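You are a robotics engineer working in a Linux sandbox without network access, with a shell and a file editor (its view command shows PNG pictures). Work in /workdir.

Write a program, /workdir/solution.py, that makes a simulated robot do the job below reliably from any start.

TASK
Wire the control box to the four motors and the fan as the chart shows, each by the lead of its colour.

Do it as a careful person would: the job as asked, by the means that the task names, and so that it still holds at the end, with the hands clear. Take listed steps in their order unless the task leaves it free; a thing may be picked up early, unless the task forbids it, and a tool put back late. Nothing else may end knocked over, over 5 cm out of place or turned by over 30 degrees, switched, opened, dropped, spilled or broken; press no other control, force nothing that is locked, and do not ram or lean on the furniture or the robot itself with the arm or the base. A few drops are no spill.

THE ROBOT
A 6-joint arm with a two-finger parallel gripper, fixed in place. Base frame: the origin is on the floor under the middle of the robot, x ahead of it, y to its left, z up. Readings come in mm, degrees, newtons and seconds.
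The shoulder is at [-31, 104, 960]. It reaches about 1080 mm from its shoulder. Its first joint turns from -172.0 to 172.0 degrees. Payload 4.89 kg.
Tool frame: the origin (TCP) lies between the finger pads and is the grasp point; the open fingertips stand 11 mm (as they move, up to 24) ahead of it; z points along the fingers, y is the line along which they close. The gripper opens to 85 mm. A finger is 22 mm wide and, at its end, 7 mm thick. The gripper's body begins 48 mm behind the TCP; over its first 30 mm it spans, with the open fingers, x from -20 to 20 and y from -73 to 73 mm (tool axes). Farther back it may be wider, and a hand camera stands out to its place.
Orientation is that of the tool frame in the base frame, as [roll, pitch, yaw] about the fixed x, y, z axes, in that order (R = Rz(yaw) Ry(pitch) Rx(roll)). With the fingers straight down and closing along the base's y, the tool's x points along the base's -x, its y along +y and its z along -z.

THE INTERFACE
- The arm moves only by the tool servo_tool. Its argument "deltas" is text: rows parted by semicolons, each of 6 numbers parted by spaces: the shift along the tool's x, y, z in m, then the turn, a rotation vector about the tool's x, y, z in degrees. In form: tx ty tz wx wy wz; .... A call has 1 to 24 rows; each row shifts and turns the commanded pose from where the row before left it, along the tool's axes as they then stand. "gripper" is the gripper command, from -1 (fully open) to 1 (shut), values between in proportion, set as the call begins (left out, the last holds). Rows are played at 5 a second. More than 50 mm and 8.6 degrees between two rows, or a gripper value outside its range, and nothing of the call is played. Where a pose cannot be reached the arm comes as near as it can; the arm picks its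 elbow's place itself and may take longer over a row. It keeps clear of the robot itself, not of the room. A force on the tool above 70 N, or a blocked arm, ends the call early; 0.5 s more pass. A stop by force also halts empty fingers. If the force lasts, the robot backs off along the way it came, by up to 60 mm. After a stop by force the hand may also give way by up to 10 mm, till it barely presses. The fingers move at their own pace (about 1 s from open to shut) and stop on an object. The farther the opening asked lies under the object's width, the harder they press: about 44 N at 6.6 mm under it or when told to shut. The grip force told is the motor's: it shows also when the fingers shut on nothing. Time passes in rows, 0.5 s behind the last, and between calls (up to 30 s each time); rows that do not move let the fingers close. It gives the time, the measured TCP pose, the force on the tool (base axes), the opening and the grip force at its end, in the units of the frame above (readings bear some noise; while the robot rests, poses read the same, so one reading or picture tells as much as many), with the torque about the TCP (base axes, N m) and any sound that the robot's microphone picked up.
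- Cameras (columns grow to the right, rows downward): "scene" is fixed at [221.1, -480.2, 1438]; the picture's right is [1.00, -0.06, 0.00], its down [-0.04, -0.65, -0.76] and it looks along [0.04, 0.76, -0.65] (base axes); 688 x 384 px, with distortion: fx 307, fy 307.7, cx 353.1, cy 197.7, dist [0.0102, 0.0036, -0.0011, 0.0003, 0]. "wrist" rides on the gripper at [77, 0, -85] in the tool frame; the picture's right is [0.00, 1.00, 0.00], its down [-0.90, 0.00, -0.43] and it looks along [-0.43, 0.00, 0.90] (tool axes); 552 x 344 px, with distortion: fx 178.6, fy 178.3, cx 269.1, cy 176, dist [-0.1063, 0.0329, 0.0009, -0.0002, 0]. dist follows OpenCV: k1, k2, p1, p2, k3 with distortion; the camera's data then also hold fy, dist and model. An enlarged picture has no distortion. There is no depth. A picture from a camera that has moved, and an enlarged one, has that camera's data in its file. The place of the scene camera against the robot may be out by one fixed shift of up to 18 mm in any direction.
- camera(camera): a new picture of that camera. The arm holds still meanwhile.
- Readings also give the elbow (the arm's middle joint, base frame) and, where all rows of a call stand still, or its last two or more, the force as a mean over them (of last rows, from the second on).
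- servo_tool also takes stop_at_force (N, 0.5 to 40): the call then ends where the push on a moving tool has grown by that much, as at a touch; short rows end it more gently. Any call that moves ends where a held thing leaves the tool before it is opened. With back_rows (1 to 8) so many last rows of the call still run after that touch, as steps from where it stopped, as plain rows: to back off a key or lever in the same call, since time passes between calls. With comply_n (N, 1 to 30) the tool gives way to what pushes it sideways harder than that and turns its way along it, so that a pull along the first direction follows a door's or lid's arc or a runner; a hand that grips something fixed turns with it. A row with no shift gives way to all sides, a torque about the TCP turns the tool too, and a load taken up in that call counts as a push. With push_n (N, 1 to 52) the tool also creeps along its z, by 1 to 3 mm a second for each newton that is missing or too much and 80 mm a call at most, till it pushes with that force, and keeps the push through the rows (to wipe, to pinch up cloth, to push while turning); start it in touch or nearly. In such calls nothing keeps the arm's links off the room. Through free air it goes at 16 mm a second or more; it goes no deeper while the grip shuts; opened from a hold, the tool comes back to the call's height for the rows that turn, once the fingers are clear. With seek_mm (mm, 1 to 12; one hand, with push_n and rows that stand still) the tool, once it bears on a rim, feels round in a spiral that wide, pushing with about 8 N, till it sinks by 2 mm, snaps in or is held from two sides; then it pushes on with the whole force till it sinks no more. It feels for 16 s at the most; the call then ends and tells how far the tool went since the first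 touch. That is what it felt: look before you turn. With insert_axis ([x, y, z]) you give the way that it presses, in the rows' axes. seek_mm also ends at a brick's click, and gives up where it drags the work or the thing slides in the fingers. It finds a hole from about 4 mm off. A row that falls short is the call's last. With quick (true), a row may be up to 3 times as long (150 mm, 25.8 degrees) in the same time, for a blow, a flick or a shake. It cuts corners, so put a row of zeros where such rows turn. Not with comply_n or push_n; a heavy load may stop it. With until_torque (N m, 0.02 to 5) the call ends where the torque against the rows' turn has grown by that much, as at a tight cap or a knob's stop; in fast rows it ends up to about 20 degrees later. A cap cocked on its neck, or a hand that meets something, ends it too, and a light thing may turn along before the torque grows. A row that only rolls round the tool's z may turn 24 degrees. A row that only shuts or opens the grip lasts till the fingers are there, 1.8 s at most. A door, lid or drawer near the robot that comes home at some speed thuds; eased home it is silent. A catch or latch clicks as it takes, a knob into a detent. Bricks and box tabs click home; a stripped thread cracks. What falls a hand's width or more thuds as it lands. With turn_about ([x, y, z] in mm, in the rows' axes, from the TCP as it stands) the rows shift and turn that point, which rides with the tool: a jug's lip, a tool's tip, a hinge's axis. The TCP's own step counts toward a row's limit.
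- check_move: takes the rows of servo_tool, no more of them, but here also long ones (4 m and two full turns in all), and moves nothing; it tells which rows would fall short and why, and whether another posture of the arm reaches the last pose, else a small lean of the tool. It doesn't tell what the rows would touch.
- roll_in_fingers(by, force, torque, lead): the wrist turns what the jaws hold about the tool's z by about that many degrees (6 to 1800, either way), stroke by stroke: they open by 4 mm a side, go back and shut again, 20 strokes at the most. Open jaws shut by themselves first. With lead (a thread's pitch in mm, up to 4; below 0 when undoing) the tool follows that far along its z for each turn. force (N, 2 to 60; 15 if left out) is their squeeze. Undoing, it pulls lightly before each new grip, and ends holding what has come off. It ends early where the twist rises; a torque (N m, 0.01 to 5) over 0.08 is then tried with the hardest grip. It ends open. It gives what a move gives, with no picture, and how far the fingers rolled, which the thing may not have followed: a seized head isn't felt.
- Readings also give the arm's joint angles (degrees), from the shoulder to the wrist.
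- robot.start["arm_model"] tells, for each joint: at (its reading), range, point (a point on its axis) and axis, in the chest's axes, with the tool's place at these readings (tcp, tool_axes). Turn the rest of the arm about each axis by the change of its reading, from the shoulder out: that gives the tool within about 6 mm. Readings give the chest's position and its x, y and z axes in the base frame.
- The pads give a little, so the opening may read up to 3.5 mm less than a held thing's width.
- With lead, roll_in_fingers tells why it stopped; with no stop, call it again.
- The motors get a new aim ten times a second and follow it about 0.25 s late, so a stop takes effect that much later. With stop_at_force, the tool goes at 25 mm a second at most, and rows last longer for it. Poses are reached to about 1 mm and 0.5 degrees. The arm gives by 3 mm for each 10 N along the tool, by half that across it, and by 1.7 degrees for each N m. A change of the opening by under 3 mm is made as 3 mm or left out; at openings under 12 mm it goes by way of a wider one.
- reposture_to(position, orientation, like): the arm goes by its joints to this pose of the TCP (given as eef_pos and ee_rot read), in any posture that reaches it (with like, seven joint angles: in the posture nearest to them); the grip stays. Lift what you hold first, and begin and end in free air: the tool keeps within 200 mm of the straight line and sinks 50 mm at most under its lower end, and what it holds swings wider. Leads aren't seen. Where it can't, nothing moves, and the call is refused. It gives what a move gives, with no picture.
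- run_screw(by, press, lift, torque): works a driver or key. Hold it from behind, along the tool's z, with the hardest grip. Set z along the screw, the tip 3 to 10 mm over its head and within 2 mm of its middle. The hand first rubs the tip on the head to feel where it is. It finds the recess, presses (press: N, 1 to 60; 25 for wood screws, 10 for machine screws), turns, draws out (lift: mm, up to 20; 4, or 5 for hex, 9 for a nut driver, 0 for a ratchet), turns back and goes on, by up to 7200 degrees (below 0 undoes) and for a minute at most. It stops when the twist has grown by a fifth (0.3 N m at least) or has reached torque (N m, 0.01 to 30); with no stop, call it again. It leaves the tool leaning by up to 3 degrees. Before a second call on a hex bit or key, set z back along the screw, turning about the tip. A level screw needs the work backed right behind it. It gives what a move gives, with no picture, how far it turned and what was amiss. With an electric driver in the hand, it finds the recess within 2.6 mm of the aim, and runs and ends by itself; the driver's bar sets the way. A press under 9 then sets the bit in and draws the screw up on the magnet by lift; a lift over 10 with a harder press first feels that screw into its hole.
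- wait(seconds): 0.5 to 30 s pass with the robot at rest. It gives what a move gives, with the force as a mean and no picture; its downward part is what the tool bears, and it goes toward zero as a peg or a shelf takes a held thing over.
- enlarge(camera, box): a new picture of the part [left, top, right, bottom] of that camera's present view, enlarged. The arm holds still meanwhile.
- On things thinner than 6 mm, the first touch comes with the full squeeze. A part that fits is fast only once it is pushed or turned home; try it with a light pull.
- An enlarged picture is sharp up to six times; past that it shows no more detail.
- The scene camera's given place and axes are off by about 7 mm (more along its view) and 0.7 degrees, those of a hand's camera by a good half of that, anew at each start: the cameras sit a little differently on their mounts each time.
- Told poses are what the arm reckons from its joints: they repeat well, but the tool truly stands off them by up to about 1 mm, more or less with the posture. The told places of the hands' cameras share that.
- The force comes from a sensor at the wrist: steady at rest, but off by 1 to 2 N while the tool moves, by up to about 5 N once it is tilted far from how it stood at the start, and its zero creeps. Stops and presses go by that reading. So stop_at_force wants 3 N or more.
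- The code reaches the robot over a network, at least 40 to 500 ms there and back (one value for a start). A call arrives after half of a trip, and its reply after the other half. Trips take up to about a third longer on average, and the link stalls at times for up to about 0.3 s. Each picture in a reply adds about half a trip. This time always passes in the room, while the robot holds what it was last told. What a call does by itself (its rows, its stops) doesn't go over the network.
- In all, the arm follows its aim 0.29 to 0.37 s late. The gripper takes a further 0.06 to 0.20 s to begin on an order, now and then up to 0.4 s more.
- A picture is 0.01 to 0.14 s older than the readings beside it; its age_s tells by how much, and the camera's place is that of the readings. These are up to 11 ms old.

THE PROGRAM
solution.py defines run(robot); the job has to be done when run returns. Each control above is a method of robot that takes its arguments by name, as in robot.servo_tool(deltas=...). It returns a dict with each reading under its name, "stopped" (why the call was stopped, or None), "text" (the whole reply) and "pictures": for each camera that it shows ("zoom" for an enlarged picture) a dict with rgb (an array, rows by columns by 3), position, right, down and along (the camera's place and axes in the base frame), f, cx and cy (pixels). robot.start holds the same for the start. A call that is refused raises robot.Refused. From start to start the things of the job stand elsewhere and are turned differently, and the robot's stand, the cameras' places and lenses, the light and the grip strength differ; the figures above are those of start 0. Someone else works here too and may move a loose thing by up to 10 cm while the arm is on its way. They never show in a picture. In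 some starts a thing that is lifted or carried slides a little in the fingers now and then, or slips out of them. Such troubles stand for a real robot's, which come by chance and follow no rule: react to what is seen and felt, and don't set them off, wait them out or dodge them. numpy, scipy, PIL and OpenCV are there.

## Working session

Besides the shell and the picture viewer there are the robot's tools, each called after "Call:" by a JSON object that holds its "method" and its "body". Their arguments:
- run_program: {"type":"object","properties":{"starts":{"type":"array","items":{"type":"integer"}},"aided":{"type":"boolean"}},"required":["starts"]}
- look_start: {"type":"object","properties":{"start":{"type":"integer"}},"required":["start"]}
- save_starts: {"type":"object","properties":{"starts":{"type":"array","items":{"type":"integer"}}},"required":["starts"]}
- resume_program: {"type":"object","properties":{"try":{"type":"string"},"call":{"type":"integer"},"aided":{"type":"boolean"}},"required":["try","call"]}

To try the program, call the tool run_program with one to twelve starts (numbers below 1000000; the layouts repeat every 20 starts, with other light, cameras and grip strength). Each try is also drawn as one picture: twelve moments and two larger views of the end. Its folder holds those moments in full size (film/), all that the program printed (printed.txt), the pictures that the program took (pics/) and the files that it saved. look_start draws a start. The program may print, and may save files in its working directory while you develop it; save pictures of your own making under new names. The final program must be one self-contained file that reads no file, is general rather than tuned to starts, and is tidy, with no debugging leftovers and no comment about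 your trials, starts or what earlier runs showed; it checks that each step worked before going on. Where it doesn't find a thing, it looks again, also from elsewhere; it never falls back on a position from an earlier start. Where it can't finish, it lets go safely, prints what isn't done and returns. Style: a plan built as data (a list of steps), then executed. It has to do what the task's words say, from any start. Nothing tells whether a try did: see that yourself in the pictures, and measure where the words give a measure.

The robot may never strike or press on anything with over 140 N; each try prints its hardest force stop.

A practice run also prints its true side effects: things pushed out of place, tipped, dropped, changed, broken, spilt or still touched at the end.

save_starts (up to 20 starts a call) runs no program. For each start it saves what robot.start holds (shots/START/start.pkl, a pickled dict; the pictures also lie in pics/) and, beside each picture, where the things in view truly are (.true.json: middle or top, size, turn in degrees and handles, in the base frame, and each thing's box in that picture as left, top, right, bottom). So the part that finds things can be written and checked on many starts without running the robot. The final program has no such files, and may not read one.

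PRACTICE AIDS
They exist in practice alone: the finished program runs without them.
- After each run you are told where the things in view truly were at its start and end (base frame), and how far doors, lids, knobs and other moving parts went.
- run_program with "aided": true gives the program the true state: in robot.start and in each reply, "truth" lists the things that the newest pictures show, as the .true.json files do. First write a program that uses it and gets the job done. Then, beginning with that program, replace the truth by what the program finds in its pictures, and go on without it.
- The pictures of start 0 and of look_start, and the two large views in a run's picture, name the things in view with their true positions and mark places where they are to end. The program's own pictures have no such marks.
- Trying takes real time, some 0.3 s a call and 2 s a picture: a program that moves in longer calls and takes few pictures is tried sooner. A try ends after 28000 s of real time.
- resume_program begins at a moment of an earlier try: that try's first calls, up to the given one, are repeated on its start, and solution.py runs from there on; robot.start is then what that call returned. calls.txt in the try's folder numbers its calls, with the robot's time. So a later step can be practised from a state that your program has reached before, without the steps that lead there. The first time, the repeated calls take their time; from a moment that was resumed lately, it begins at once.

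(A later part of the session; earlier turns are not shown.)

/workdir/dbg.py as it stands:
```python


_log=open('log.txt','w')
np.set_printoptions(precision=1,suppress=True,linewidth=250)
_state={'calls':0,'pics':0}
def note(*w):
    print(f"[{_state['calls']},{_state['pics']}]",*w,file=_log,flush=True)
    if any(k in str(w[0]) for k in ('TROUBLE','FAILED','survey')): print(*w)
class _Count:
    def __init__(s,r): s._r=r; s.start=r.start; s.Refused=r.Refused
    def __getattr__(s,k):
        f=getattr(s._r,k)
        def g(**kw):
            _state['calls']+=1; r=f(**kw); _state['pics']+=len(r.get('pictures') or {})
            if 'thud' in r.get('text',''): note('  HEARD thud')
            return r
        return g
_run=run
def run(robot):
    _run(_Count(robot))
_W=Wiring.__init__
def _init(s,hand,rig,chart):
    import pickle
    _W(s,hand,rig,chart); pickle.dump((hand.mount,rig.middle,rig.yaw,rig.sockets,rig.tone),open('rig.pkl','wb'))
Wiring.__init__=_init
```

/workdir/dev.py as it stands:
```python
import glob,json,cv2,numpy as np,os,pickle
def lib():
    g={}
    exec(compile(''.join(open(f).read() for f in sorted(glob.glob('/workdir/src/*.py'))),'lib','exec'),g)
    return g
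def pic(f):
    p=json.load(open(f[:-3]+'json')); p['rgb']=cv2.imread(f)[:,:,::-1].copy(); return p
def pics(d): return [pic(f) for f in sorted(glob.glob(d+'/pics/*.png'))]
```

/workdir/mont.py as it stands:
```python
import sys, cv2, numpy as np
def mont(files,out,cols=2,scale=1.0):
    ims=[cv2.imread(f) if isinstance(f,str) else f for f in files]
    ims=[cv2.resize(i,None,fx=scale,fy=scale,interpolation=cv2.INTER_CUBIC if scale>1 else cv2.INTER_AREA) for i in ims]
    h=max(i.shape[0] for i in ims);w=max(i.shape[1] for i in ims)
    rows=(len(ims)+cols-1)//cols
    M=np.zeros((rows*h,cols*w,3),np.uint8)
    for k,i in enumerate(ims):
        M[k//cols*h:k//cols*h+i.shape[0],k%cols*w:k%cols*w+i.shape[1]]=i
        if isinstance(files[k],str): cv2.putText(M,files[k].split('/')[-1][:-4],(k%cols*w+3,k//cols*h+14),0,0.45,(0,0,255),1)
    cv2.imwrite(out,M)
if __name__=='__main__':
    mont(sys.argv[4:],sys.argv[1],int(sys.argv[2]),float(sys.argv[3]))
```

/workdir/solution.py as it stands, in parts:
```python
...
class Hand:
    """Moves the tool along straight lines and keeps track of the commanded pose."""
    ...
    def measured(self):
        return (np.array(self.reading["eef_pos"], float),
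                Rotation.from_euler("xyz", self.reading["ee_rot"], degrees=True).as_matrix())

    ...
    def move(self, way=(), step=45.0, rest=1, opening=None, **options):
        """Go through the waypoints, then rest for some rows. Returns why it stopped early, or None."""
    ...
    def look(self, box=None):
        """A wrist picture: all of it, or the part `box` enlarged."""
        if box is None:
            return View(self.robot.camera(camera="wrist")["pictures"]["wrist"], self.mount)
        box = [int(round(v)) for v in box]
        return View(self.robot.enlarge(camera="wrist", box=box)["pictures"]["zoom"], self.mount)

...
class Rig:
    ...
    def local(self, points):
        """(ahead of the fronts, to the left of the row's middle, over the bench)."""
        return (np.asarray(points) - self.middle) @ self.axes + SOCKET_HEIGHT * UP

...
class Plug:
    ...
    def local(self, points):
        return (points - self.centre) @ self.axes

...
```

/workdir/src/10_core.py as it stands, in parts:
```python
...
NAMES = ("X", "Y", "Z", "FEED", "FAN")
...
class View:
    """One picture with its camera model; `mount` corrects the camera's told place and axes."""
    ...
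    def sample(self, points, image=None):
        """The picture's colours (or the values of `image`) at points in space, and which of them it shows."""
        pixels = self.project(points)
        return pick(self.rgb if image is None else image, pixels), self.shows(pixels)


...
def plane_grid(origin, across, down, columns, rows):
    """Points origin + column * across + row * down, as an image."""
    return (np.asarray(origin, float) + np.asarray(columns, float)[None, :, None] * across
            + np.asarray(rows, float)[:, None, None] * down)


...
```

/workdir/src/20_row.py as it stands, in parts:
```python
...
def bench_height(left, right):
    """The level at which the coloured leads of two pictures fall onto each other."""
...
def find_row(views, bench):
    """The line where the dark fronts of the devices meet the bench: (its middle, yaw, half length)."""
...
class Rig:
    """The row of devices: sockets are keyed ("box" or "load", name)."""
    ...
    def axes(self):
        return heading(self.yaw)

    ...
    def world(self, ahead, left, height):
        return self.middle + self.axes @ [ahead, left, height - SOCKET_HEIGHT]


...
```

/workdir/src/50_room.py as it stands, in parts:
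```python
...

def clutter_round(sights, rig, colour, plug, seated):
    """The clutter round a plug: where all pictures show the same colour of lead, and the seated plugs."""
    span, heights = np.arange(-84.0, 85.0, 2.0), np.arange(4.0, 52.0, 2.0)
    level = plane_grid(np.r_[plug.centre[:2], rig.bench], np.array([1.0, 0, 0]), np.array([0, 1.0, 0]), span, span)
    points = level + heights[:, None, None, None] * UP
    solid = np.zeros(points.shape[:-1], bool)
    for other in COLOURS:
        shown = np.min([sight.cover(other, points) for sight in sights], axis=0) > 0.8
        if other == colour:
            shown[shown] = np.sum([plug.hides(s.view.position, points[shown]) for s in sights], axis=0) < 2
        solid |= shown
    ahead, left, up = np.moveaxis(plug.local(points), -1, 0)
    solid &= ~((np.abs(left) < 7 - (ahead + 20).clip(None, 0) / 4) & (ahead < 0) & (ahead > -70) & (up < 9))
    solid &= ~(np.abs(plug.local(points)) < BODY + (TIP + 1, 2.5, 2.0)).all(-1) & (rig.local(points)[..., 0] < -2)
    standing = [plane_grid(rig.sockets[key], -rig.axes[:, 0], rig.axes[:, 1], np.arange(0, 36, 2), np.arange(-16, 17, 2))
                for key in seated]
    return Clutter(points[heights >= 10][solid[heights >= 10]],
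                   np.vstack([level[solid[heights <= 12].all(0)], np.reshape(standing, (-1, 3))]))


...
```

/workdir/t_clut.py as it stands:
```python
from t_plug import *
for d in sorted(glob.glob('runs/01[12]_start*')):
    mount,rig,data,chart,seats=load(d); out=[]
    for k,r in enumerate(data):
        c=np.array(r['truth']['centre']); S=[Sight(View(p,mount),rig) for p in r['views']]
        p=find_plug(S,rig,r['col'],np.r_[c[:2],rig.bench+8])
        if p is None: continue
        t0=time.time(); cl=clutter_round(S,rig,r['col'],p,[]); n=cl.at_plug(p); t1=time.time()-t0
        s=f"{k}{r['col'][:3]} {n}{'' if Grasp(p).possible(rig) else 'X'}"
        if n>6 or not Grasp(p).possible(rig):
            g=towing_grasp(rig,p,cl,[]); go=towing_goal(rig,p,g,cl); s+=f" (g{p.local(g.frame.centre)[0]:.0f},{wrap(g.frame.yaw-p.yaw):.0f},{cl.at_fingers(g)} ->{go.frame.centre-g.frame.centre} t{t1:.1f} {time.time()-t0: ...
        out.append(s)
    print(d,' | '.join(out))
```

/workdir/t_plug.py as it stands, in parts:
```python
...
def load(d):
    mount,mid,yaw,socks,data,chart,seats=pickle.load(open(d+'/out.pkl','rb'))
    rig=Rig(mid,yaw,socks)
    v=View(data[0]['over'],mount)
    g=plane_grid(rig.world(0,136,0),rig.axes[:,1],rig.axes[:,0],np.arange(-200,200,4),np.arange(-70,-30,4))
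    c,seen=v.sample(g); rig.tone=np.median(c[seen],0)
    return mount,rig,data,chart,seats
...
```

View /workdir/pics/v1.png

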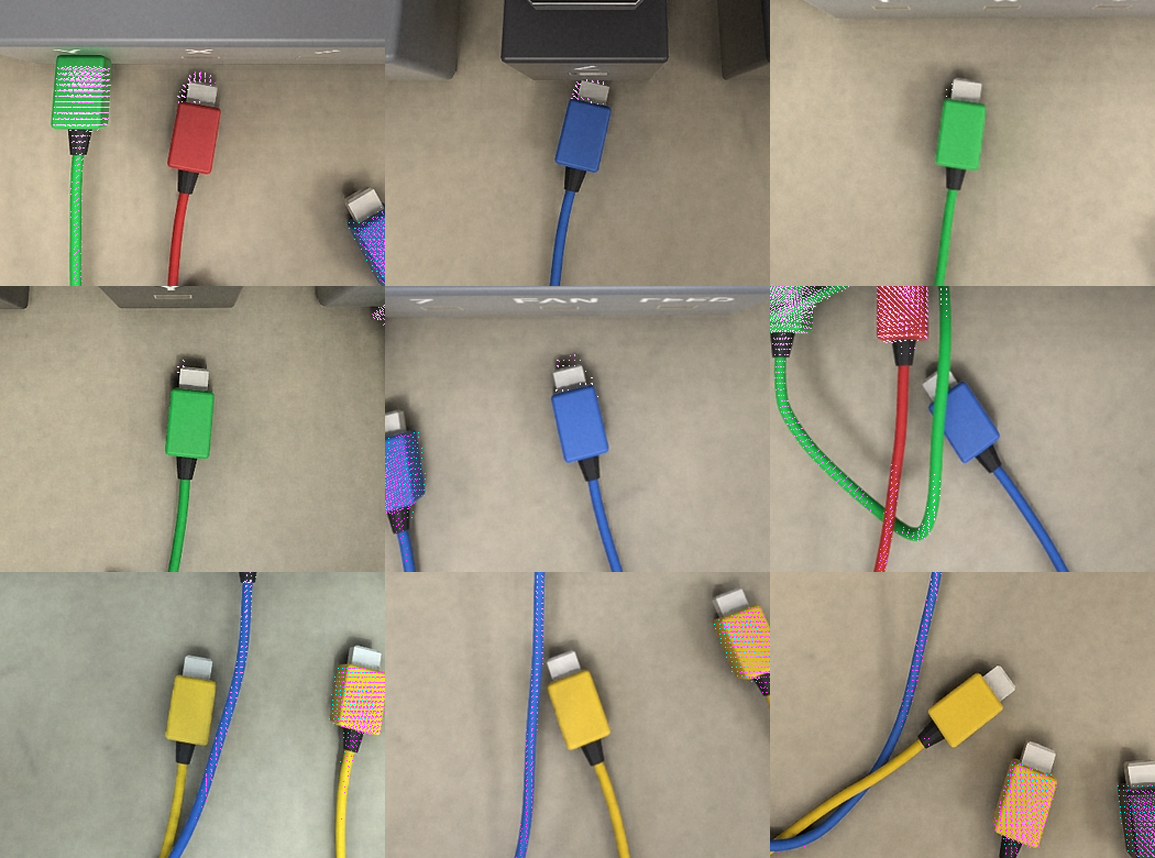

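```bash
cd /workdir && python3 - <<'E'
s=open('src/50_room.py').read()
s=s.replace("np.arange(4.0, 52.0, 2.0)","np.arange(4.0, 66.0, 2.0)")
s=s.replace('''        solid |= shown
''','''        if other == "black":
            shown[shown] = np.all([against_bench(rig, s.view.position, points[shown]) for s in sights], axis=0)
        solid |= shown
''')
s=s.replace('''def clutter_round(''','''def against_bench(rig, eye, points):
    """Whether the points show against the bench from `eye`, and not against the dark devices."""
    eye, points = rig.local(eye), rig.local(points)
    return eye[0] + (points[:, 0] - eye[0]) * eye[2] / (eye[2] - points[:, 2]) < -4


def clutter_round(''')
open('src/50_room.py','w').write(s)
E
python3 t_clut.py | cut -c1-330; cat src/*.py dbg.py > solution.py
```

```text
runs/011_start10 0gre 0 | 1gre 0 | 2red 0 | 3red 0 | 4blu 0 | 5blu 0 | 6yel 82 (g-42,0,5 ->[-0. 20.  0.] t0.1 0.3) | 7yel 0 | 8bla 0 | 9bla 2
runs/011_start14 0gre 0 | 1gre 0 | 2red 0 | 3red 0 | 4blu 0 | 5blu 0 | 6yel 6 | 7bla 0 | 8bla 0
runs/011_start18 0gre 0 | 1gre 0 | 2red 0 | 3red 0 | 4blu 0 | 5blu 0 | 6yel 46 (g-32,0,7 ->[-0. 20.  0.] t0.1 0.2) | 7yel 0 | 8bla 1
runs/011_start3 0gre 0 | 1gre 0 | 2red 0 | 3red 4 | 4blu 0 | 5blu 0 | 6yel 0 | 7yel 0 | 8bla 0 | 9bla 0
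runs/011_start8 0gre 0 | 1gre 0 | 2red 75 (g-32,0,0 ->[-0. 20.  0.] t0.1 0.2) | 4blu 0 | 5blu 126 (g-32,0,0 ->[  0. -30.   0.] t0.1 0.2) | 6yel 38 (g-16,0,0 ->[  0. -20.   0.] t0.1 0.3) | 7yel 0 | 8bla 0 | 9bla 0
runs/012_start14 0gre 0 | 1gre 0 | 2red 45 (g-32,0,0 ->[  0. -20.   0.] t0.1 0.2) | 3red 0 | 4blu 0 | 5blu 0 | 6yel 24 (g8,0,1 ->[ 13.4 -13.5   0. ] t0.1 0.3) | 7yel 0 | 8bla 0 | 9bla 0
```

Call:
{"method": "run_program", "body": {"starts": [20,28]}}

```text
start 20: the program ran to its end; ended at 1461 s after 868 calls; force stops 0; side effects: none; picture: runs/014_start20/film.png
truly, at the start (base frame, mm): red lead middle [534.0, 335.0, 743.0]; red plug middle [631.0, 396.0, 748.0], turned -78.0 degrees; red plug middle [650.0, 322.0, 748.0], turned -76.0 degrees; green lead middle [494.0, 224.0, 743.0]; green plug middle [605.0, 257.0, 748.0], turned -90.0 degrees; green plug middle [601.0, 184.0, 748.0], turned -95.0 degrees; blue lead middle [547.0, 38.0, 743.0]; blue plug middle [647.0, 97.0, 748.0], turned -79.0 degrees; blue plug middle [662.0, 23.0, 748.0], turned -79.0 degrees; yellow lead middle [457.0, -132.0, 743.0]; yellow plug middle [554.0, -69.0, 748.0], turned -77.0 degrees; yellow plug middle [572.0, -143.0, 748.0], turned -77.0 degrees; black lead middle [552.0, -217.0, 743.0]; black plug middle [655.0, -163.0, 748.0], turned -81.0 degrees; black plug middle [666.0, -238.0, 748.0], turned -81.0 degrees
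truly, at the end (base frame, mm): red lead middle [601.0, 242.0, 761.0]; red plug middle [697.0, 360.0, 776.0], turned -90.0 degrees; red plug middle [697.0, 125.0, 776.0], turned -90.0 degrees; green lead middle [590.0, 216.0, 756.0]; green plug middle [697.0, 265.0, 776.0], turned -90.0 degrees; green plug middle [697.0, 168.0, 776.0], turned -90.0 degrees; blue lead middle [593.0, -15.0, 757.0]; blue plug middle [696.0, 79.0, 776.0], turned -87.0 degrees; blue plug middle [697.0, -99.0, 776.0], turned -92.0 degrees; yellow lead middle [599.0, -93.0, 752.0]; yellow plug middle [697.0, -8.0, 776.0], turned -90.0 degrees; yellow plug middle [696.0, -185.0, 775.0], turned -90.0 degrees; black lead middle [592.0, -66.0, 752.0]; black plug middle [697.0, 36.0, 776.0], turned -88.0 degrees; black plug middle [674.0, -208.0, 748.0], turned -131.0 degrees
  TROUBLE the fingers met something on the way down
  TROUBLE the fingers met something on the way down
  TROUBLE the fingers met something on the way down
  TROUBLE the fingers met something on the way down
  FAILED the fingers met something on the way down
  TROUBLE the fingers met something on the way down
  TROUBLE the fingers met something on the way down
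  FAILED the fingers met something on the way down
  TROUBLE the fingers met something on the way down
  TROUBLE the fingers met something on the way down
  TROUBLE the fingers met something on the way down
  FAILED the fingers met something on the way down
Not done: black lead into the FAN socket of the load: the fingers met something on the way down.

start 28: the program ran to its end; ended at 161 s after 108 calls; force stops 0; side effects: none; picture: runs/014_start28/film.png
truly, at the start (base frame, mm): red lead middle [659.0, 388.0, 743.0]; red plug middle [773.0, 411.0, 748.0], turned -98.0 degrees; red plug middle [762.0, 336.0, 748.0], turned -98.0 degrees; green lead middle [612.0, 278.0, 743.0]; green plug middle [727.0, 289.0, 748.0], turned -103.0 degrees; green plug middle [710.0, 215.0, 748.0], turned -103.0 degrees; blue lead middle [701.0, 90.0, 743.0]; blue plug middle [799.0, 153.0, 748.0], turned -77.0 degrees; blue plug middle [817.0, 79.0, 748.0], turned -77.0 degrees; yellow lead middle [679.0, -136.0, 743.0]; yellow plug middle [770.0, -64.0, 748.0], turned -70.0 degrees; yellow plug middle [795.0, -136.0, 748.0], turned -70.0 degrees; black lead middle [621.0, -226.0, 744.0]; black plug middle [729.0, -179.0, 748.0], turned -84.0 degrees; black plug middle [732.0, -259.0, 748.0], turned -89.0 degrees
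truly, at the end (base frame, mm): yellow lead middle [679.0, -136.0, 743.0]; black lead middle [621.0, -226.0, 744.0]; black plug middle [732.0, -259.0, 748.0], turned -89.0 degrees
survey too few sockets in sight
survey too few sockets in sight
survey too few sockets in sight
survey too few sockets in sight
Nothing is wired: the control box and the motors weren't found.
```

```bash
cd /workdir && grep -v "seat \|hover\|aim \|in fingers\|  width" runs/014_start20/log.txt | cut -c1-170 | sed -n 1,110p
```

```text
[32,17] [708.7  45.4 775.6] 0.028562913384987655 [ 2.5 -0.7  0.2 -0.2 -0.2 -0.3] {'red': [('box', 'X'), ('load', 'X')], 'green': [('box', 'Y'), ('load', 'Y')], 'blue': [(
[38,20] lying {'red': [array([-76., 352.]), array([-58., 280.])], 'green': [array([-104.,  212.]), array([-108.,  140.])], 'blue': [array([-46., -24.]), array([-62.,  54.
[38,20] green lead into the Y socket of the box
[50,26]   spot [-108.  140.    8.] (array([-109. ,  139.1,    8. ]), -4, 0)
[50,26]   clutter 0 True
[58,28]   carried None [ 0.3  0.5 -0.4] 18.0
[64,29]   push -6.1/7 -4.0/14 -0.3/14* 0.8/15 [0.8 0.3 0.1]
[68,29] green lead into the Y socket of the load
[80,35]   spot [-102.  214.    8.] (array([-102.7,  211.8,    8. ]), 13, 0)
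[80,35]   clutter 0 True
[87,37]   carried None [0.8 0.8 0. ] 18.0
[93,38]   push -5.7/6 -4.0/12 0.0/12* 1.1/14 [1.1 0.  0.1]
[97,38] red lead into the X socket of the box
[109,44]   spot [-58. 278.   8.] (array([-59.6, 277. ,   8. ]), 14, 0)
[109,44]   clutter 0 True
[116,46]   carried None [0.7 0.5 0.2] 18.0
[124,47]   push -7.0/7 -4.3/15 -0.9/17* 0.4/16 [0.4 0.  0.5]
[128,47] red lead into the X socket of the load
[140,53]   spot [-76. 344.   8.] (array([-77.9, 343. ,   8. ]), 61, 0)
[140,53]   clutter 0 True
[147,55]   carried None [0.9 0.7 0.2] 18.0
[156,56]   push -6.4/5 -4.3/16 -1.3/16 -0.3/18 1.3/20* 1.3/28 [1.3 0.3 0.5]
[160,56] blue lead into the Z socket of the load
[172,62]   spot [-46. -24.   8.] (array([-48.2, -22.7,   8. ]), 11, 0)
[172,62]   clutter 0 True
[179,64]   carried None [0.8 0.5 0.1] 18.0
[185,65]   push -6.5/8 -4.2/13 0.3/13* 0.9/16 [ 0.9 -0.4  0. ]
[189,65] blue lead into the Z socket of the box
[201,71]   spot [-62.  50.   8.] (array([-61.9,  50.3,   8. ]), 33, 0)
[201,71]   clutter 0 True
[208,73]   carried None [-0.3  0.5 -0.1] 18.0
[214,74]   push -6.2/7 -4.1/12 -0.4/13* 0.6/15 [0.6 0.  0.1]
[218,74] yellow lead into the FEED socket of the box
[230,80]   spot [-154. -116.    8.] (array([-155.5, -114.2,    8. ]), 14, 0)
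[230,80]   clutter 61 True
[230,80]   tow [-32.   -0.   -2.5] 0 0 by [-50. -10.   0.] 0
[233,80]   tow width 3.2
[234,80]   towed stopped in row 5: the force on the tool changed by as much as was asked; the commanded pose now lies on the row's line, as far along as the tool got [4.8
[249,86]   spot [-152. -102.    8.] (array([-152.9, -100.4,    8. ]), 21, 0)
[249,86]   clutter 43 True
[249,86]   tow [8. 0. 0.] 0 19 by [10. 20.  0.] 0
[252,86]   tow width 18.0
[253,86]   towed None [0.7 0.2 0.1]
[268,92]   spot [-142.  -78.    8.] (array([-143.7,  -79.7,    8. ]), 22, 0)
[268,92]   clutter 0 True
[278,94]   carried None [0.7 0.3 0.7] 18.0
[284,95]   push -5.9/7 -3.9/13 0.1/10* 1.0/15 [ 1.  -0.3  0.1]
[288,95] yellow lead into the FEED socket of the load
[300,101]   spot [-128. -194.    8.] (array([-127.5, -194.2,    8. ]), -42, 0)
[300,101]   clutter 0 True
[307,103]   carried None [0.6 0.6 0.4] 18.0
[313,104]   push -5.9/8 -3.8/14 0.4/14* 0.6/17 [ 0.6 -0.2  0.2]
[317,104] black lead into the FAN socket of the box
[329,110]   spot [ -56. -208.    8.] (array([ -55.2, -207.8,    8. ]), 9, 0)
[329,110]   clutter 67 True
[329,110]   tow [ 8. -0.  0.] 0 55 by [-10.  20.   0.] 0
[331,110]   descent stopped [-0.2  0.2 17.2] [-2.1  0.   3.4]
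[332,110]   descent stopped [-1.2  0.1 14.1] [-2.9  0.3  4.2]
[335,110]   TROUBLE the fingers met something on the way down
[348,116]   spot [ -56. -208.    8.] (array([ -55.4, -207.7,    8. ]), 7, 0)
[348,116]   clutter 85 True
[348,116]   tow [-42.   -0.   -2.5] 0 0 by [-10.  20.   0.] 0
[352,116]   tow width 3.2
[353,116]   towed stopped in row 3: the force on the tool changed by as much as was asked; the commanded pose now lies on the row's line, as far along as the tool got [ 4
[368,122]   spot [ -56. -200.    8.] (array([ -56.1, -199.3,    8. ]), 10, 0)
[368,122]   clutter 60 True
[368,122]   tow [-32.   -0.   -2.5] -30 12 by [-0. 20.  0.] 0
[370,122]   descent stopped [ 0.7 -0.1  3.7] [0.3 0.2 0.5]
[372,122]   tow width 2.8
[373,122]   towed stopped in row 4: the force on the tool changed by as much as was asked; the commanded pose now lies on the row's line, as far along as the tool got [ 3
[388,128]   spot [ -56. -198.    8.] (array([ -54.6, -197.6,    8. ]), 11, 0)
[388,128]   clutter 56 True
[388,128]   tow [-8.  0.  0.] 0 74 by [-0.2 21.5  0. ] -11
[391,128]   tow width 18.0
[392,128]   towed None [ 0.5  0.7 -0.4]
[407,134]   spot [ -54. -176.    8.] (array([ -53.1, -176.8,    8. ]), 9, 0)
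[407,134]   clutter 0 True
[414,136]   carried None [ 0.8  0.8 -0.1] 18.0
[420,137]   push -7.6/11 -3.9/15 -1.6/16* -1.3/23 [-1.3  0.3  1. ]
[424,137] black lead into the FAN socket of the load
[436,143]   spot [ -40. -268.    8.] (array([ -39.8, -269.8,    8. ]), -55, 0)
[436,143]   clutter 23 False
[436,143]   tow [-32.   -0.   -2.5] 30 0 by [-20. -10.   0.] 0
[439,143]   tow width 0.0
[454,149]   spot [ -30. -256.    8.] (array([ -29.6, -257.6,    8. ]), -45, 0)
[454,149]   clutter 347 False
[454,149]   tow [-42.   -0.   -2.5] 55 76 by [-20. -30.   0.] 0
[457,149]   descent stopped [ 1.5 -0.3  5.7] [1.5 0.6 2.9]
[458,149]   descent stopped [ 1.6 -0.3  5.4] [ 1.4 -0.4  3.7]
[461,149]   TROUBLE the fingers met something on the way down
[474,155]   spot [ -28. -256.    8.] (array([ -28.4, -257.3,    8. ]), -47, 0)
[474,155]   clutter 379 False
[474,155]   tow [-42.   -0.   -2.5] 30 69 by [-20. -30.   0.] 0
[477,155]   tow width 2.0
[478,155]   towed stopped in row 3: the force on the tool changed by as much as was asked; the commanded pose now lies on the row's line, as far along as the tool got [6.
[493,161]   spot [ -28. -262.    8.] (array([ -29.3, -262.5,    8. ]), -47, 0)
[493,161]   clutter 211 False
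[493,161]   tow [-32.   -0.   -2.5] 55 108 by [-20. -20.   0.] 0
[495,161]   descent stopped [-0.3  0.2  5.4] [0.2 1.  0.2]
[497,161]   tow width 2.4
[498,161]   towed stopped in row 3: the force on the tool changed by as much as was asked; the commanded pose now lies on the row's line, as far along as the tool got [2.
[513,167]   spot [ -30. -252.    8.] (array([ -23.8, -258.1,    8. ]), -46, 0)
[513,167]   clutter 614 False
[513,167]   tow [-32.    0.   -2.5] 55 133 by [-30. -20.   0.] 0
[515,167]   descent stopped [-0.7  0.5  5.2] [0.2 2.5 3.6]
[516,167]   descent stopped [-0.3  0.1  5. ] [-0.3  2.   4. ]
[519,167]   TROUBLE the fingers met something on the way down
[532,173]   spot [ -28. -254.    8.] (array([ -23.5, -259.5,    8. ]), -48, 0)
[532,173]   clutter 510 False
[532,173]   tow [-32.   -0.   -2.5] 55 135 by [-40. -10.   0.] 0
```

```bash
cd /workdir && python3 - <<'E'
from dev import *
from mont import mont
P=sorted(glob.glob('runs/014_start28/pics/*.png')); print(len(P),P[:3])
mont([np.ascontiguousarray(cv2.imread(f)[::-1,::-1]) for f in P[:9]],'pics/v1.png',3,0.6)
globals().update(lib())
np.set_printoptions(precision=1,suppress=True)
W=[pic(f) for f in P if 'wrist' in f]
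for a,b in zip(W[::2],W[1::2]):
    v=[View(a),View(b)]; z=bench_height(*v); print(z,find_row(v,z))
E
```

```text
54 ['runs/014_start28/pics/000_scene.png', 'runs/014_start28/pics/000_wrist.png', 'runs/014_start28/pics/002_wrist.png']
740.0 None
744.0 (array([1124.7,  220.5,  744. ]), np.float64(17.0), np.float64(428.0))
744.0 (array([1161.6,   -1.4,  744. ]), np.float64(11.0), np.float64(225.0))
744.0 (array([1034.3, -564. ,  744. ]), np.float64(-14.0), np.float64(349.0))
```

View /workdir/pics/v1.png

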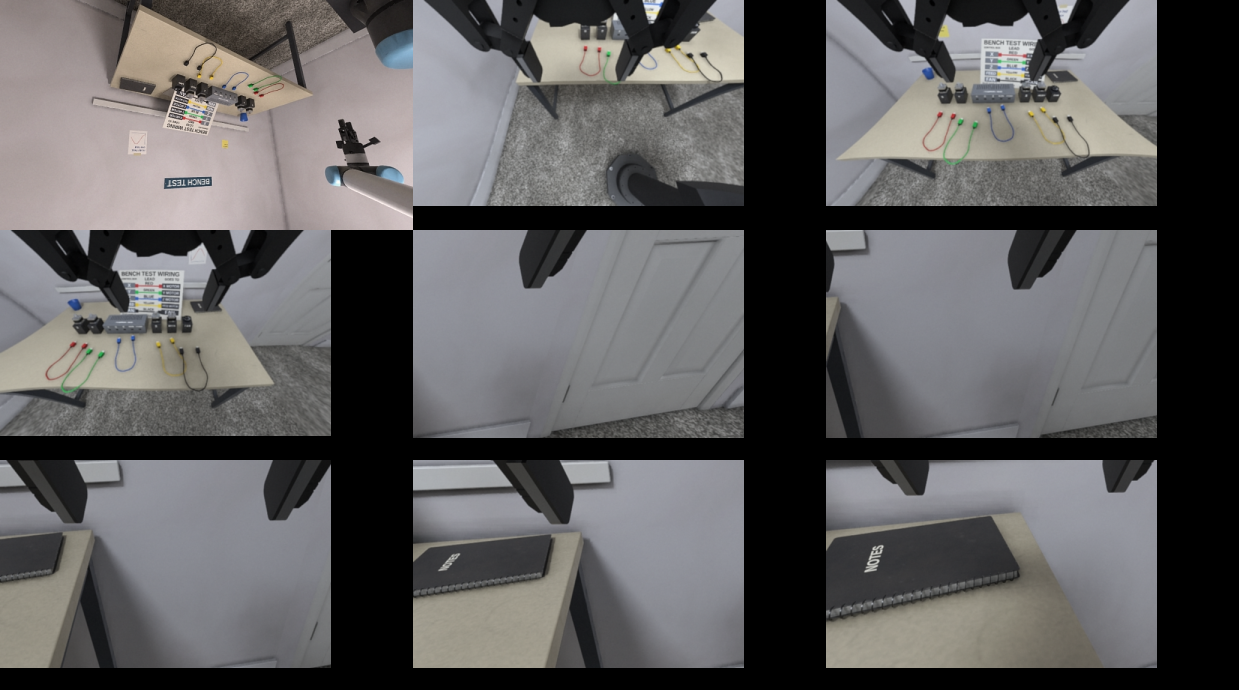

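```bash
cd /workdir && cat > vp.py <<'E'
import sys,glob,cv2,numpy as np
from mont import mont
d=sys.argv[1]; cols=int(sys.argv[2]); sc=float(sys.argv[3]); ims=[]
P={int(f.split('/')[-1].split('_')[0]):f for f in sorted(glob.glob(f'runs/{d}/pics/*.png')) if 'scene' not in f}
for a in sys.argv[4:]:
    if '-' in a: lo,hi=map(int,a.split('-')); ks=[k for k in sorted(P) if lo<=k<=hi]
    else: ks=[max(k for k in P if k<=int(a))]
    for k in ks:
        im=np.ascontiguousarray(cv2.imread(P[k])[::-1,::-1]); cv2.putText(im,str(k),(5,340),0,0.9,(0,0,255),2); ims.append(im)
mont(ims,'pics/v1.png',cols,sc)
E
python3 vp.py 014_start20 3 0.7 226 228 245 325 327 364 432 434 450 470 509 866; python3 - <<'E'
from dev import *
globals().update(lib())
P=sorted(glob.glob('/workdir/runs/014_start28/pics/*wrist.png'))[1:]
W=[pic(f) for f in P]
for a,b in zip(W[::2],W[1::2]):
    v=[View(a),View(b)]; z=bench_height(*v); print(z,find_row(v,z))
E
```

```text
744.0 (array([1035.1983196 , -583.83254372,  744.        ]), np.float64(-13.0), np.float64(364.0))
740.0 (array([1183.74636731,   27.28622148,  740.        ]), np.float64(17.0), np.float64(220.0))
744.0 (array([1077.09703771, -374.15367346,  744.        ]), np.float64(-18.0), np.float64(331.0))
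740.0 (array([ 969.14553604, -729.21391235,  740.        ]), np.float64(-17.0), np.float64(282.0))
```

View /workdir/pics/v1.png

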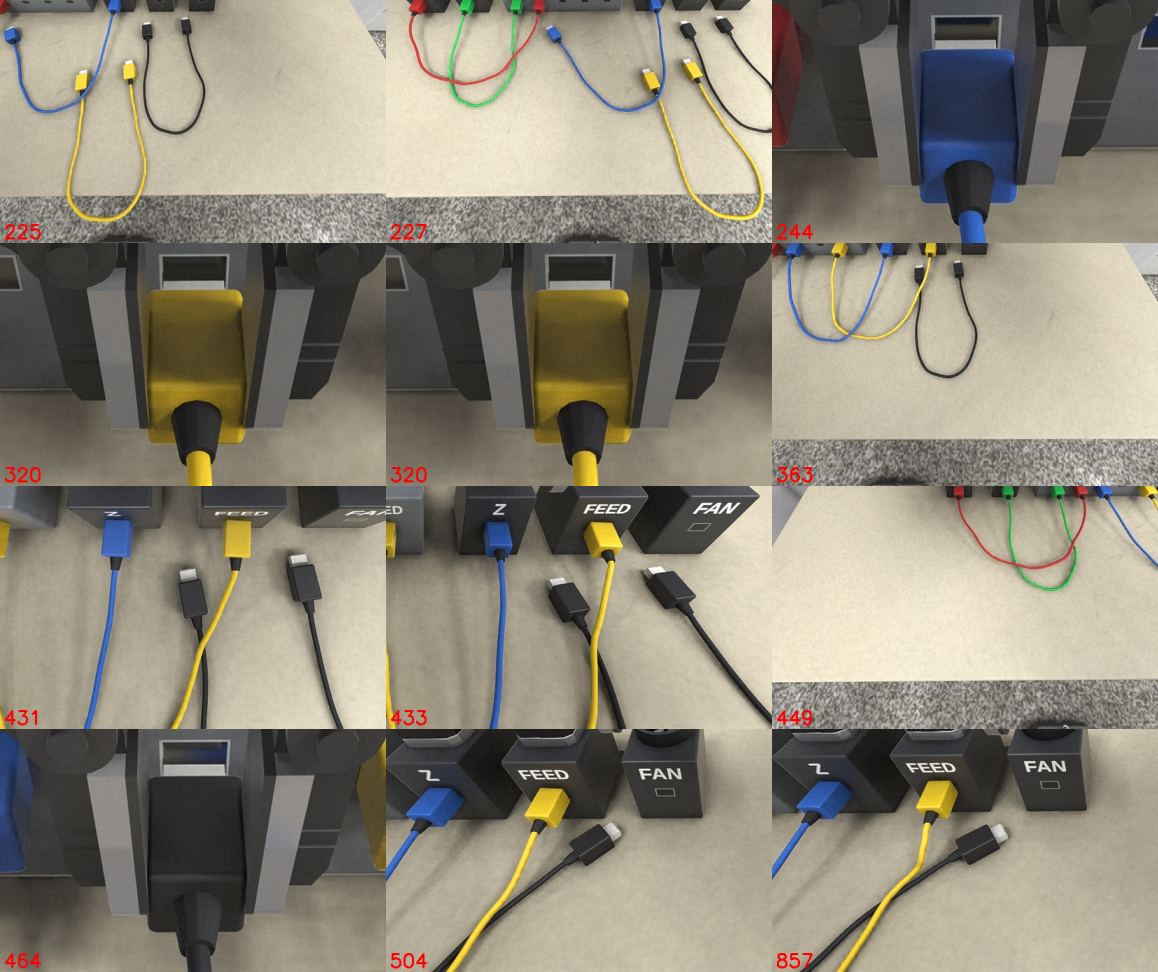

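```bash
cd /workdir && grep towed runs/014_start20/log.txt | sed 's/the force on.*got//' | head -8; tail -1 runs/014_start20/log.txt | cut -c1-80; tail -2 runs/014_start20/calls.txt; sed -n 28,48p runs/014_start20/calls.txt | tr '\n' ';'; ls runs/014_start20/pics/*.png | sed -n 14,26p | tr '\n' ' '; grep seat runs/014_start20/log.txt | head -12; grep "hover\|in fingers\|aim" runs/014_start20/log.txt | head -24
python3 - <<'E'
from dev import *
from mont import mont
globals().update(lib())
P=sorted(glob.glob('/workdir/runs/014_start28/pics/*wrist.png'))[1:]
v=[View(pic(f)) for f in P[:2]]
g=plane_grid([0,0,744],np.array([0,-1.,0]),np.array([-1.,0,0]),np.arange(-800,800,2.5),np.arange(-1200,-400,2.5))
mont([x.sample(g)[0][:,:,::-1].astype(np.uint8) for x in v],'pics/v1.png',2,1)
E
```

```text
[234,80]   towed stopped in row 5:  [4.8 0.9 1.4]
[253,86]   towed None [0.7 0.2 0.1]
[353,116]   towed stopped in row 3:  [ 4.6 -0.6  1.9]
[373,122]   towed stopped in row 4:  [ 3.4 -2.3  0.8]
[392,128]   towed None [ 0.5  0.7 -0.4]
[478,155]   towed stopped in row 3:  [6.2 1.7 1.8]
[498,161]   towed stopped in row 3:  [2.1 5.4 3.8]
[590,189]   towed stopped in row 3:  [3.1 0.5 0.6]
[861,274]   seat black lead into the FAN socket of the box [-0.2 -0.3  0. ] 46.0
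867 1458.6 s enlarge
868 1461.2 s servo_tool
28 40.8 s enlarge;29 41.2 s enlarge;30 43.4 s servo_tool;31 43.5 s enlarge;32 43.8 s enlarge;33 46.2 s servo_tool;34 46.3 s enlarge;35 48.9 s servo_tool;36 49.0 s enlarge;37 51.6 s servo_tool;38 51.8 s enlarge;39 53.4 s servo_tool;40 53.6 s enlarge;41 56.1 s servo_tool;42 56.4 s enlarge;43 58.9 s servo_tool;44 59.0 s enlarge;45 61.6 s servo_tool;46 61.8 s enlarge;47 63.9 s servo_tool;48 64.1 s enlarge;runs/014_start20/pics/028_zoom.png runs/014_start20/pics/031_zoom.png runs/014_start20/pics/034_zoom.png runs/014_start20/pics/035_zoom.png runs/014_start20/pics/037_zoom.png runs/014_start20/pics/038_zoom.png runs/014_start20/pics/041_zoom.png runs/014_start20/pics/043_zoom.png runs/014_start20/pics/046_zoom.png runs/014_start20/pics/048_zoom.png runs/014_start20/pics/050_zoom.png runs/014_start20/pics/053_zoom.png runs/014_start20/pics/055_zoom.png [541,174]   seat green lead into the Y socket of the box [-0.  0.  0.] 52.0
[543,175]   seat green lead into the Y socket of the load [0.5 0.2 0. ] 52.0
[545,176]   seat red lead into the X socket of the box [0.1 0.2 0. ] 52.0
[547,177]   seat red lead into the X socket of the load [ 1.6 -0.   0. ] 48.0
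[549,178]   seat blue lead into the Z socket of the load [-0.   0.4  0. ] 46.0
[551,179]   seat blue lead into the Z socket of the box [-0.4 -1.1  0. ] 52.0
[553,180]   seat yellow lead into the FEED socket of the box [0.2 0.2 0. ] 52.0
[555,181]   seat yellow lead into the FEED socket of the load [-1.1 -1.2  0. ] 52.0
[572,182]   seat yellow lead into the FEED socket of the load [-0.  -0.2  0. ] 52.0
[574,183]   seat black lead into the FAN socket of the box [3.5 0.1 0. ] 50.0
[692,220]   seat green lead into the Y socket of the box [0.4 0.1 0. ] 52.0
[694,221]   seat green lead into the Y socket of the load [ 0.3 -0.3  0. ] 51.0
[53,27]   hover [ 0.7  0.1 -0. ] -0.6 47.0
[56,28]   in fingers [ 0.5  0.1 -0.7] 0.0 18.0
[59,29]   in fingers [-0.1 -0.3 -0.2] 0.0 18.0
[60,29]   aim [-0. -0.  0.] -0.2 [ 0.1  0.3 -0.3]
[82,36]   hover [ 0.6  0.  -0. ] 0.8 47.0
[85,37]   in fingers [ 1.8  0.  -1.2] 0.0 18.0
[88,38]   in fingers [ 1.6 -0.2 -0.8] 0.0 18.0
[89,38]   aim [-0. -0.  0.] 0.2 [-0.1 -0.6 -0.1]
[111,45]   hover [ 0.4  0.1 -0. ] 0.2 47.0
[114,46]   in fingers [ 0.9 -0.  -0.3] 0.0 18.0
[117,47]   in fingers [ 0.8 -0.  -0.3] 0.0 18.0
[120,47]   aim [-0. -0. -0.] -0.2 [-0.5 -0.2 -0.2]
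[142,54]   hover [ 0.8 -0.7 -0. ] -0.3 47.0
[145,55]   in fingers [ 1.   0.4 -0.9] 0.0 18.0
[148,56]   in fingers [ 0.3  0.1 -1.2] 0.0 18.0
[150,56]   aim [-0. -0. -0.] -0.1 [-0.4  0.2  0.5]
[174,63]   hover [ 0.6 -0.1  0. ] 0.5 47.0
[177,64]   in fingers [ 0.4  0.2 -0.7] 0.0 18.0
[180,65]   in fingers [-0.2  0.1 -0.3] 0.0 18.0
[181,65]   aim [-0. -0.  0.] 0.1 [ 0.3 -0.1 -0.3]
[203,72]   hover [ 0.5 -0.1  0. ] 0.8 47.0
[206,73]   in fingers [ 0.3  0.2 -0.7] 0.0 18.0
[209,74]   in fingers [ 0.1 -0.1 -0.6] 0.0 18.0
[210,74]   aim [-0. -0.  0.] 0.1 [-0.1  0.   0.1]
```

View /workdir/pics/v1.png

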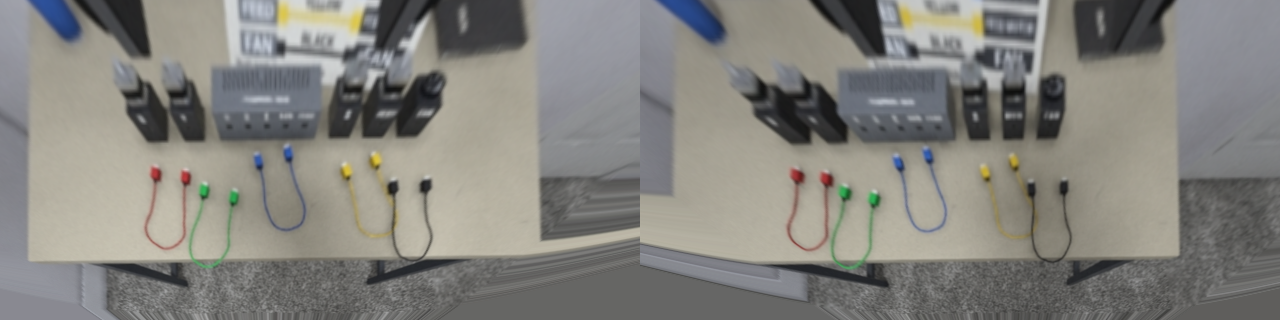

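```bash
cd /workdir && python3 - <<'E'
s=open('vp.py').read()
s=s.replace("P={int(f.split('/')[-1].split('_')[0]):f for f in sorted(glob.glob(f'runs/{d}/pics/*.png')) if 'scene' not in f}",
"P=dict(enumerate(sorted([f for f in glob.glob(f'runs/{d}/pics/*.png') if 'scene' not in f],key=lambda f:int(f.split('/')[-1].split('_')[0]))))")
open('vp.py','w').write(s)
E
cat > exp2.py <<'E'
def run(robot):
    np.set_printoptions(precision=1,suppress=True)
    robot.start.setdefault('pictures',{}).setdefault('wrist',None)
    h=Hand(robot); p0=h.position.copy(); R=h.axes; print(p0,h.force,h.width)
    def go(d):
        h.move([(p0+d,R)],rest=3,step=4); print(d,(h.measured()[0]-p0),h.force,h.width)
    h.look([200,120,340,207])
    for d in ([0,0,1.5],[-3,0,1.5],[-8,0,1.5],[-8,0,3],[-14,0,3],[-14,0,5],[-20,0,5],[-20,0,8],[-30,0,8]): go(np.array(d,float))
    h.look([200,120,340,207])
E
cat src/*.py exp2.py > solution.py
```

```text
(no output)
```

Call:
{"method": "resume_program", "body": {"try": "014_start20", "call": 233}}

```text
start 20: the program ran to its end; ended at 401 s after 11 calls; force stops 0; side effects: rig yellow lead is still touched; picture: runs/015_start20/film.png
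truly, at the start (base frame, mm): red lead middle [534.0, 335.0, 743.0]; red plug middle [631.0, 396.0, 748.0], turned -78.0 degrees; red plug middle [650.0, 322.0, 748.0], turned -76.0 degrees; green lead middle [494.0, 224.0, 743.0]; green plug middle [605.0, 257.0, 748.0], turned -90.0 degrees; green plug middle [601.0, 184.0, 748.0], turned -95.0 degrees; blue lead middle [547.0, 38.0, 743.0]; blue plug middle [647.0, 97.0, 748.0], turned -79.0 degrees; blue plug middle [662.0, 23.0, 748.0], turned -79.0 degrees; yellow lead middle [457.0, -132.0, 743.0]; yellow plug middle [554.0, -69.0, 748.0], turned -77.0 degrees; yellow plug middle [572.0, -143.0, 748.0], turned -77.0 degrees; black lead middle [552.0, -217.0, 743.0]; black plug middle [655.0, -163.0, 748.0], turned -81.0 degrees; black plug middle [666.0, -238.0, 748.0], turned -81.0 degrees
truly, at the end (base frame, mm): red lead middle [601.0, 242.0, 761.0]; red plug middle [697.0, 360.0, 776.0], turned -90.0 degrees; red plug middle [697.0, 125.0, 776.0], turned -90.0 degrees; green lead middle [590.0, 216.0, 756.0]; green plug middle [697.0, 265.0, 776.0], turned -90.0 degrees; green plug middle [697.0, 168.0, 776.0], turned -90.0 degrees; blue lead middle [596.0, -31.0, 767.0]; blue plug middle [697.0, 80.0, 776.0], turned -89.0 degrees; blue plug middle [697.0, -100.0, 776.0], turned -91.0 degrees; yellow lead middle [448.0, -136.0, 744.0]; yellow plug middle [536.0, -65.0, 751.0], turned -72.0 degrees; yellow plug middle [572.0, -143.0, 748.0], turned -77.0 degrees; black lead middle [552.0, -217.0, 743.0]; black plug middle [655.0, -163.0, 748.0], turned -81.0 degrees; black plug middle [666.0, -238.0, 748.0], turned -81.0 degrees
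[516.1 -78.  766.6] [0.6 0.4 1. ] 3.2
[0.  0.  1.5] [-0.1  0.1  1.8] [0.6 0.3 0.4] 3.2
[-3.   0.   1.5] [-3.1 -0.6  1.6] [ 0.5 -0.2  0.1] 3.2
[-8.   0.   1.5] [-8.  -0.3  1.7] [1.7 0.5 0.7] 3.2
[-8.  0.  3.] [-8.   0.   2.6] [1.2 0.3 0.4] 3.2
[-14.   0.   3.] [-14.    0.6   2.7] [ 2.   0.8 -0.5] 3.2
[-14.   0.   5.] [-14.    0.5   4.9] [1.5 0.6 0.3] 3.2
[-20.   0.   5.] [-19.8   0.3   5.3] [3.1 1.3 1.1] 3.2
[-20.   0.   8.] [-19.6   0.2   7.9] [3.2 0.7 0.8] 3.2
[-30.   0.   8.] [-27.1   0.3   9.3] [11.3  2.6  1.4] 3.2
```

```bash
cd /workdir; python3 - <<'E'
import glob,cv2,numpy as np
from mont import mont
P=sorted(glob.glob('runs/015_start20/pics/*zoom.png'))[-2:]
Q=sorted([f for f in glob.glob('runs/014_start20/pics/*.png') if 'scene' not in f],key=lambda f:int(f.split('/')[-1].split('_')[0]))
mont([np.ascontiguousarray(cv2.imread(f)[::-1,::-1]) for f in P+[Q[k] for k in (78,80,114,116,141,143,153)]],'pics/v1.png',3,0.7)
E
```

```text
(no output)
```

View /workdir/pics/v1.png

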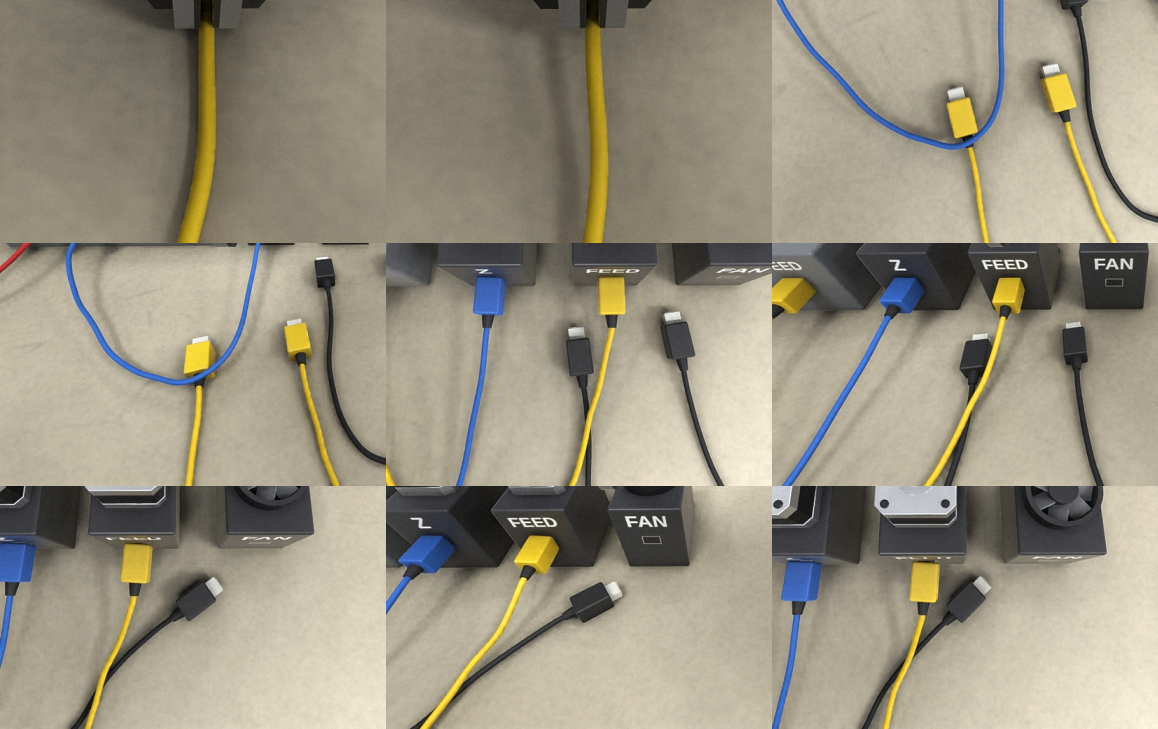

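```bash
cd /workdir && cat > t_loop.py <<'E'
from dev import *
from mont import mont
globals().update(lib())
def P(d): return sorted([f for f in glob.glob(f'runs/{d}/pics/*.png') if 'scene' not in f],key=lambda f:int(f.split('/')[-1].split('_')[0]))
mount,mid,yaw,socks,tone=pickle.load(open('runs/014_start20/rig.pkl','rb')); rig=Rig(mid,yaw,socks,tone)
def curve(a,b,L=335,bulge=0.0):
    t=np.linspace(0,1,60)[:,None]; a=np.array(a,float); b=np.array(b,float)
    for k in np.arange(0,260,4.):
        c=(1-t)**3*a+3*(1-t)**2*t*(a-[k,0])+3*(1-t)*t**2*(b-[k,0])+t**3*b
        if np.linalg.norm(np.diff(c,axis=0),axis=1).sum()>L: break
    return c
F=P('014_start20'); ims=[]
for k in (39,57,66,75,106,139):
    for kk in (k,):
        v=View(pic(F[kk]),mount)
        g=plane_grid(rig.world(0,0,15),-rig.axes[:,1],-rig.axes[:,0],np.arange(-400,400,1.5),np.arange(-20,330,1.5))
        acc=np.zeros(g.shape); n=np.zeros(g.shape[:2])+1e-6
        for j in range(kk-1,kk+3):
            v=View(pic(F[j]),mount)
            if abs(rig.local(v.position)[2]-330)>20: continue
            c,s=v.sample(g); w=s*np.exp(-np.abs(rig.local(g)[...,1]-rig.local(v.position)[1])/15); acc+=c*w[...,None]; n+=w*1.0
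        im=np.ascontiguousarray((acc/n[...,None])[:,:,::-1].astype(np.uint8))
        for name in NAMES:
            c=curve([-35,rig.local(socks['box',name])[1]],[-35,rig.local(socks['load',name])[1]],360)
            for q in c: cv2.circle(im,(int((400-q[1])/1.5),int((20-q[0])/1.5)),0,(255,0,255),-1)
        ims.append(im)
mont(ims,'pics/v1.png',2,1.1)
print({k:rig.local(v)[1].round() for k,v in socks.items()})
E
python3 t_loop.py
```

```text
{('box', 'FEED'): np.float64(-53.0), ('box', 'FAN'): np.float64(-9.0), ('box', 'Z'): np.float64(35.0), ('box', 'X'): np.float64(79.0), ('box', 'Y'): np.float64(123.0), ('load', 'FAN'): np.float64(-315.0), ('load', 'FEED'): np.float64(-230.0), ('load', 'Z'): np.float64(-145.0), ('load', 'Y'): np.float64(220.0), ('load', 'X'): np.float64(315.0)}
```

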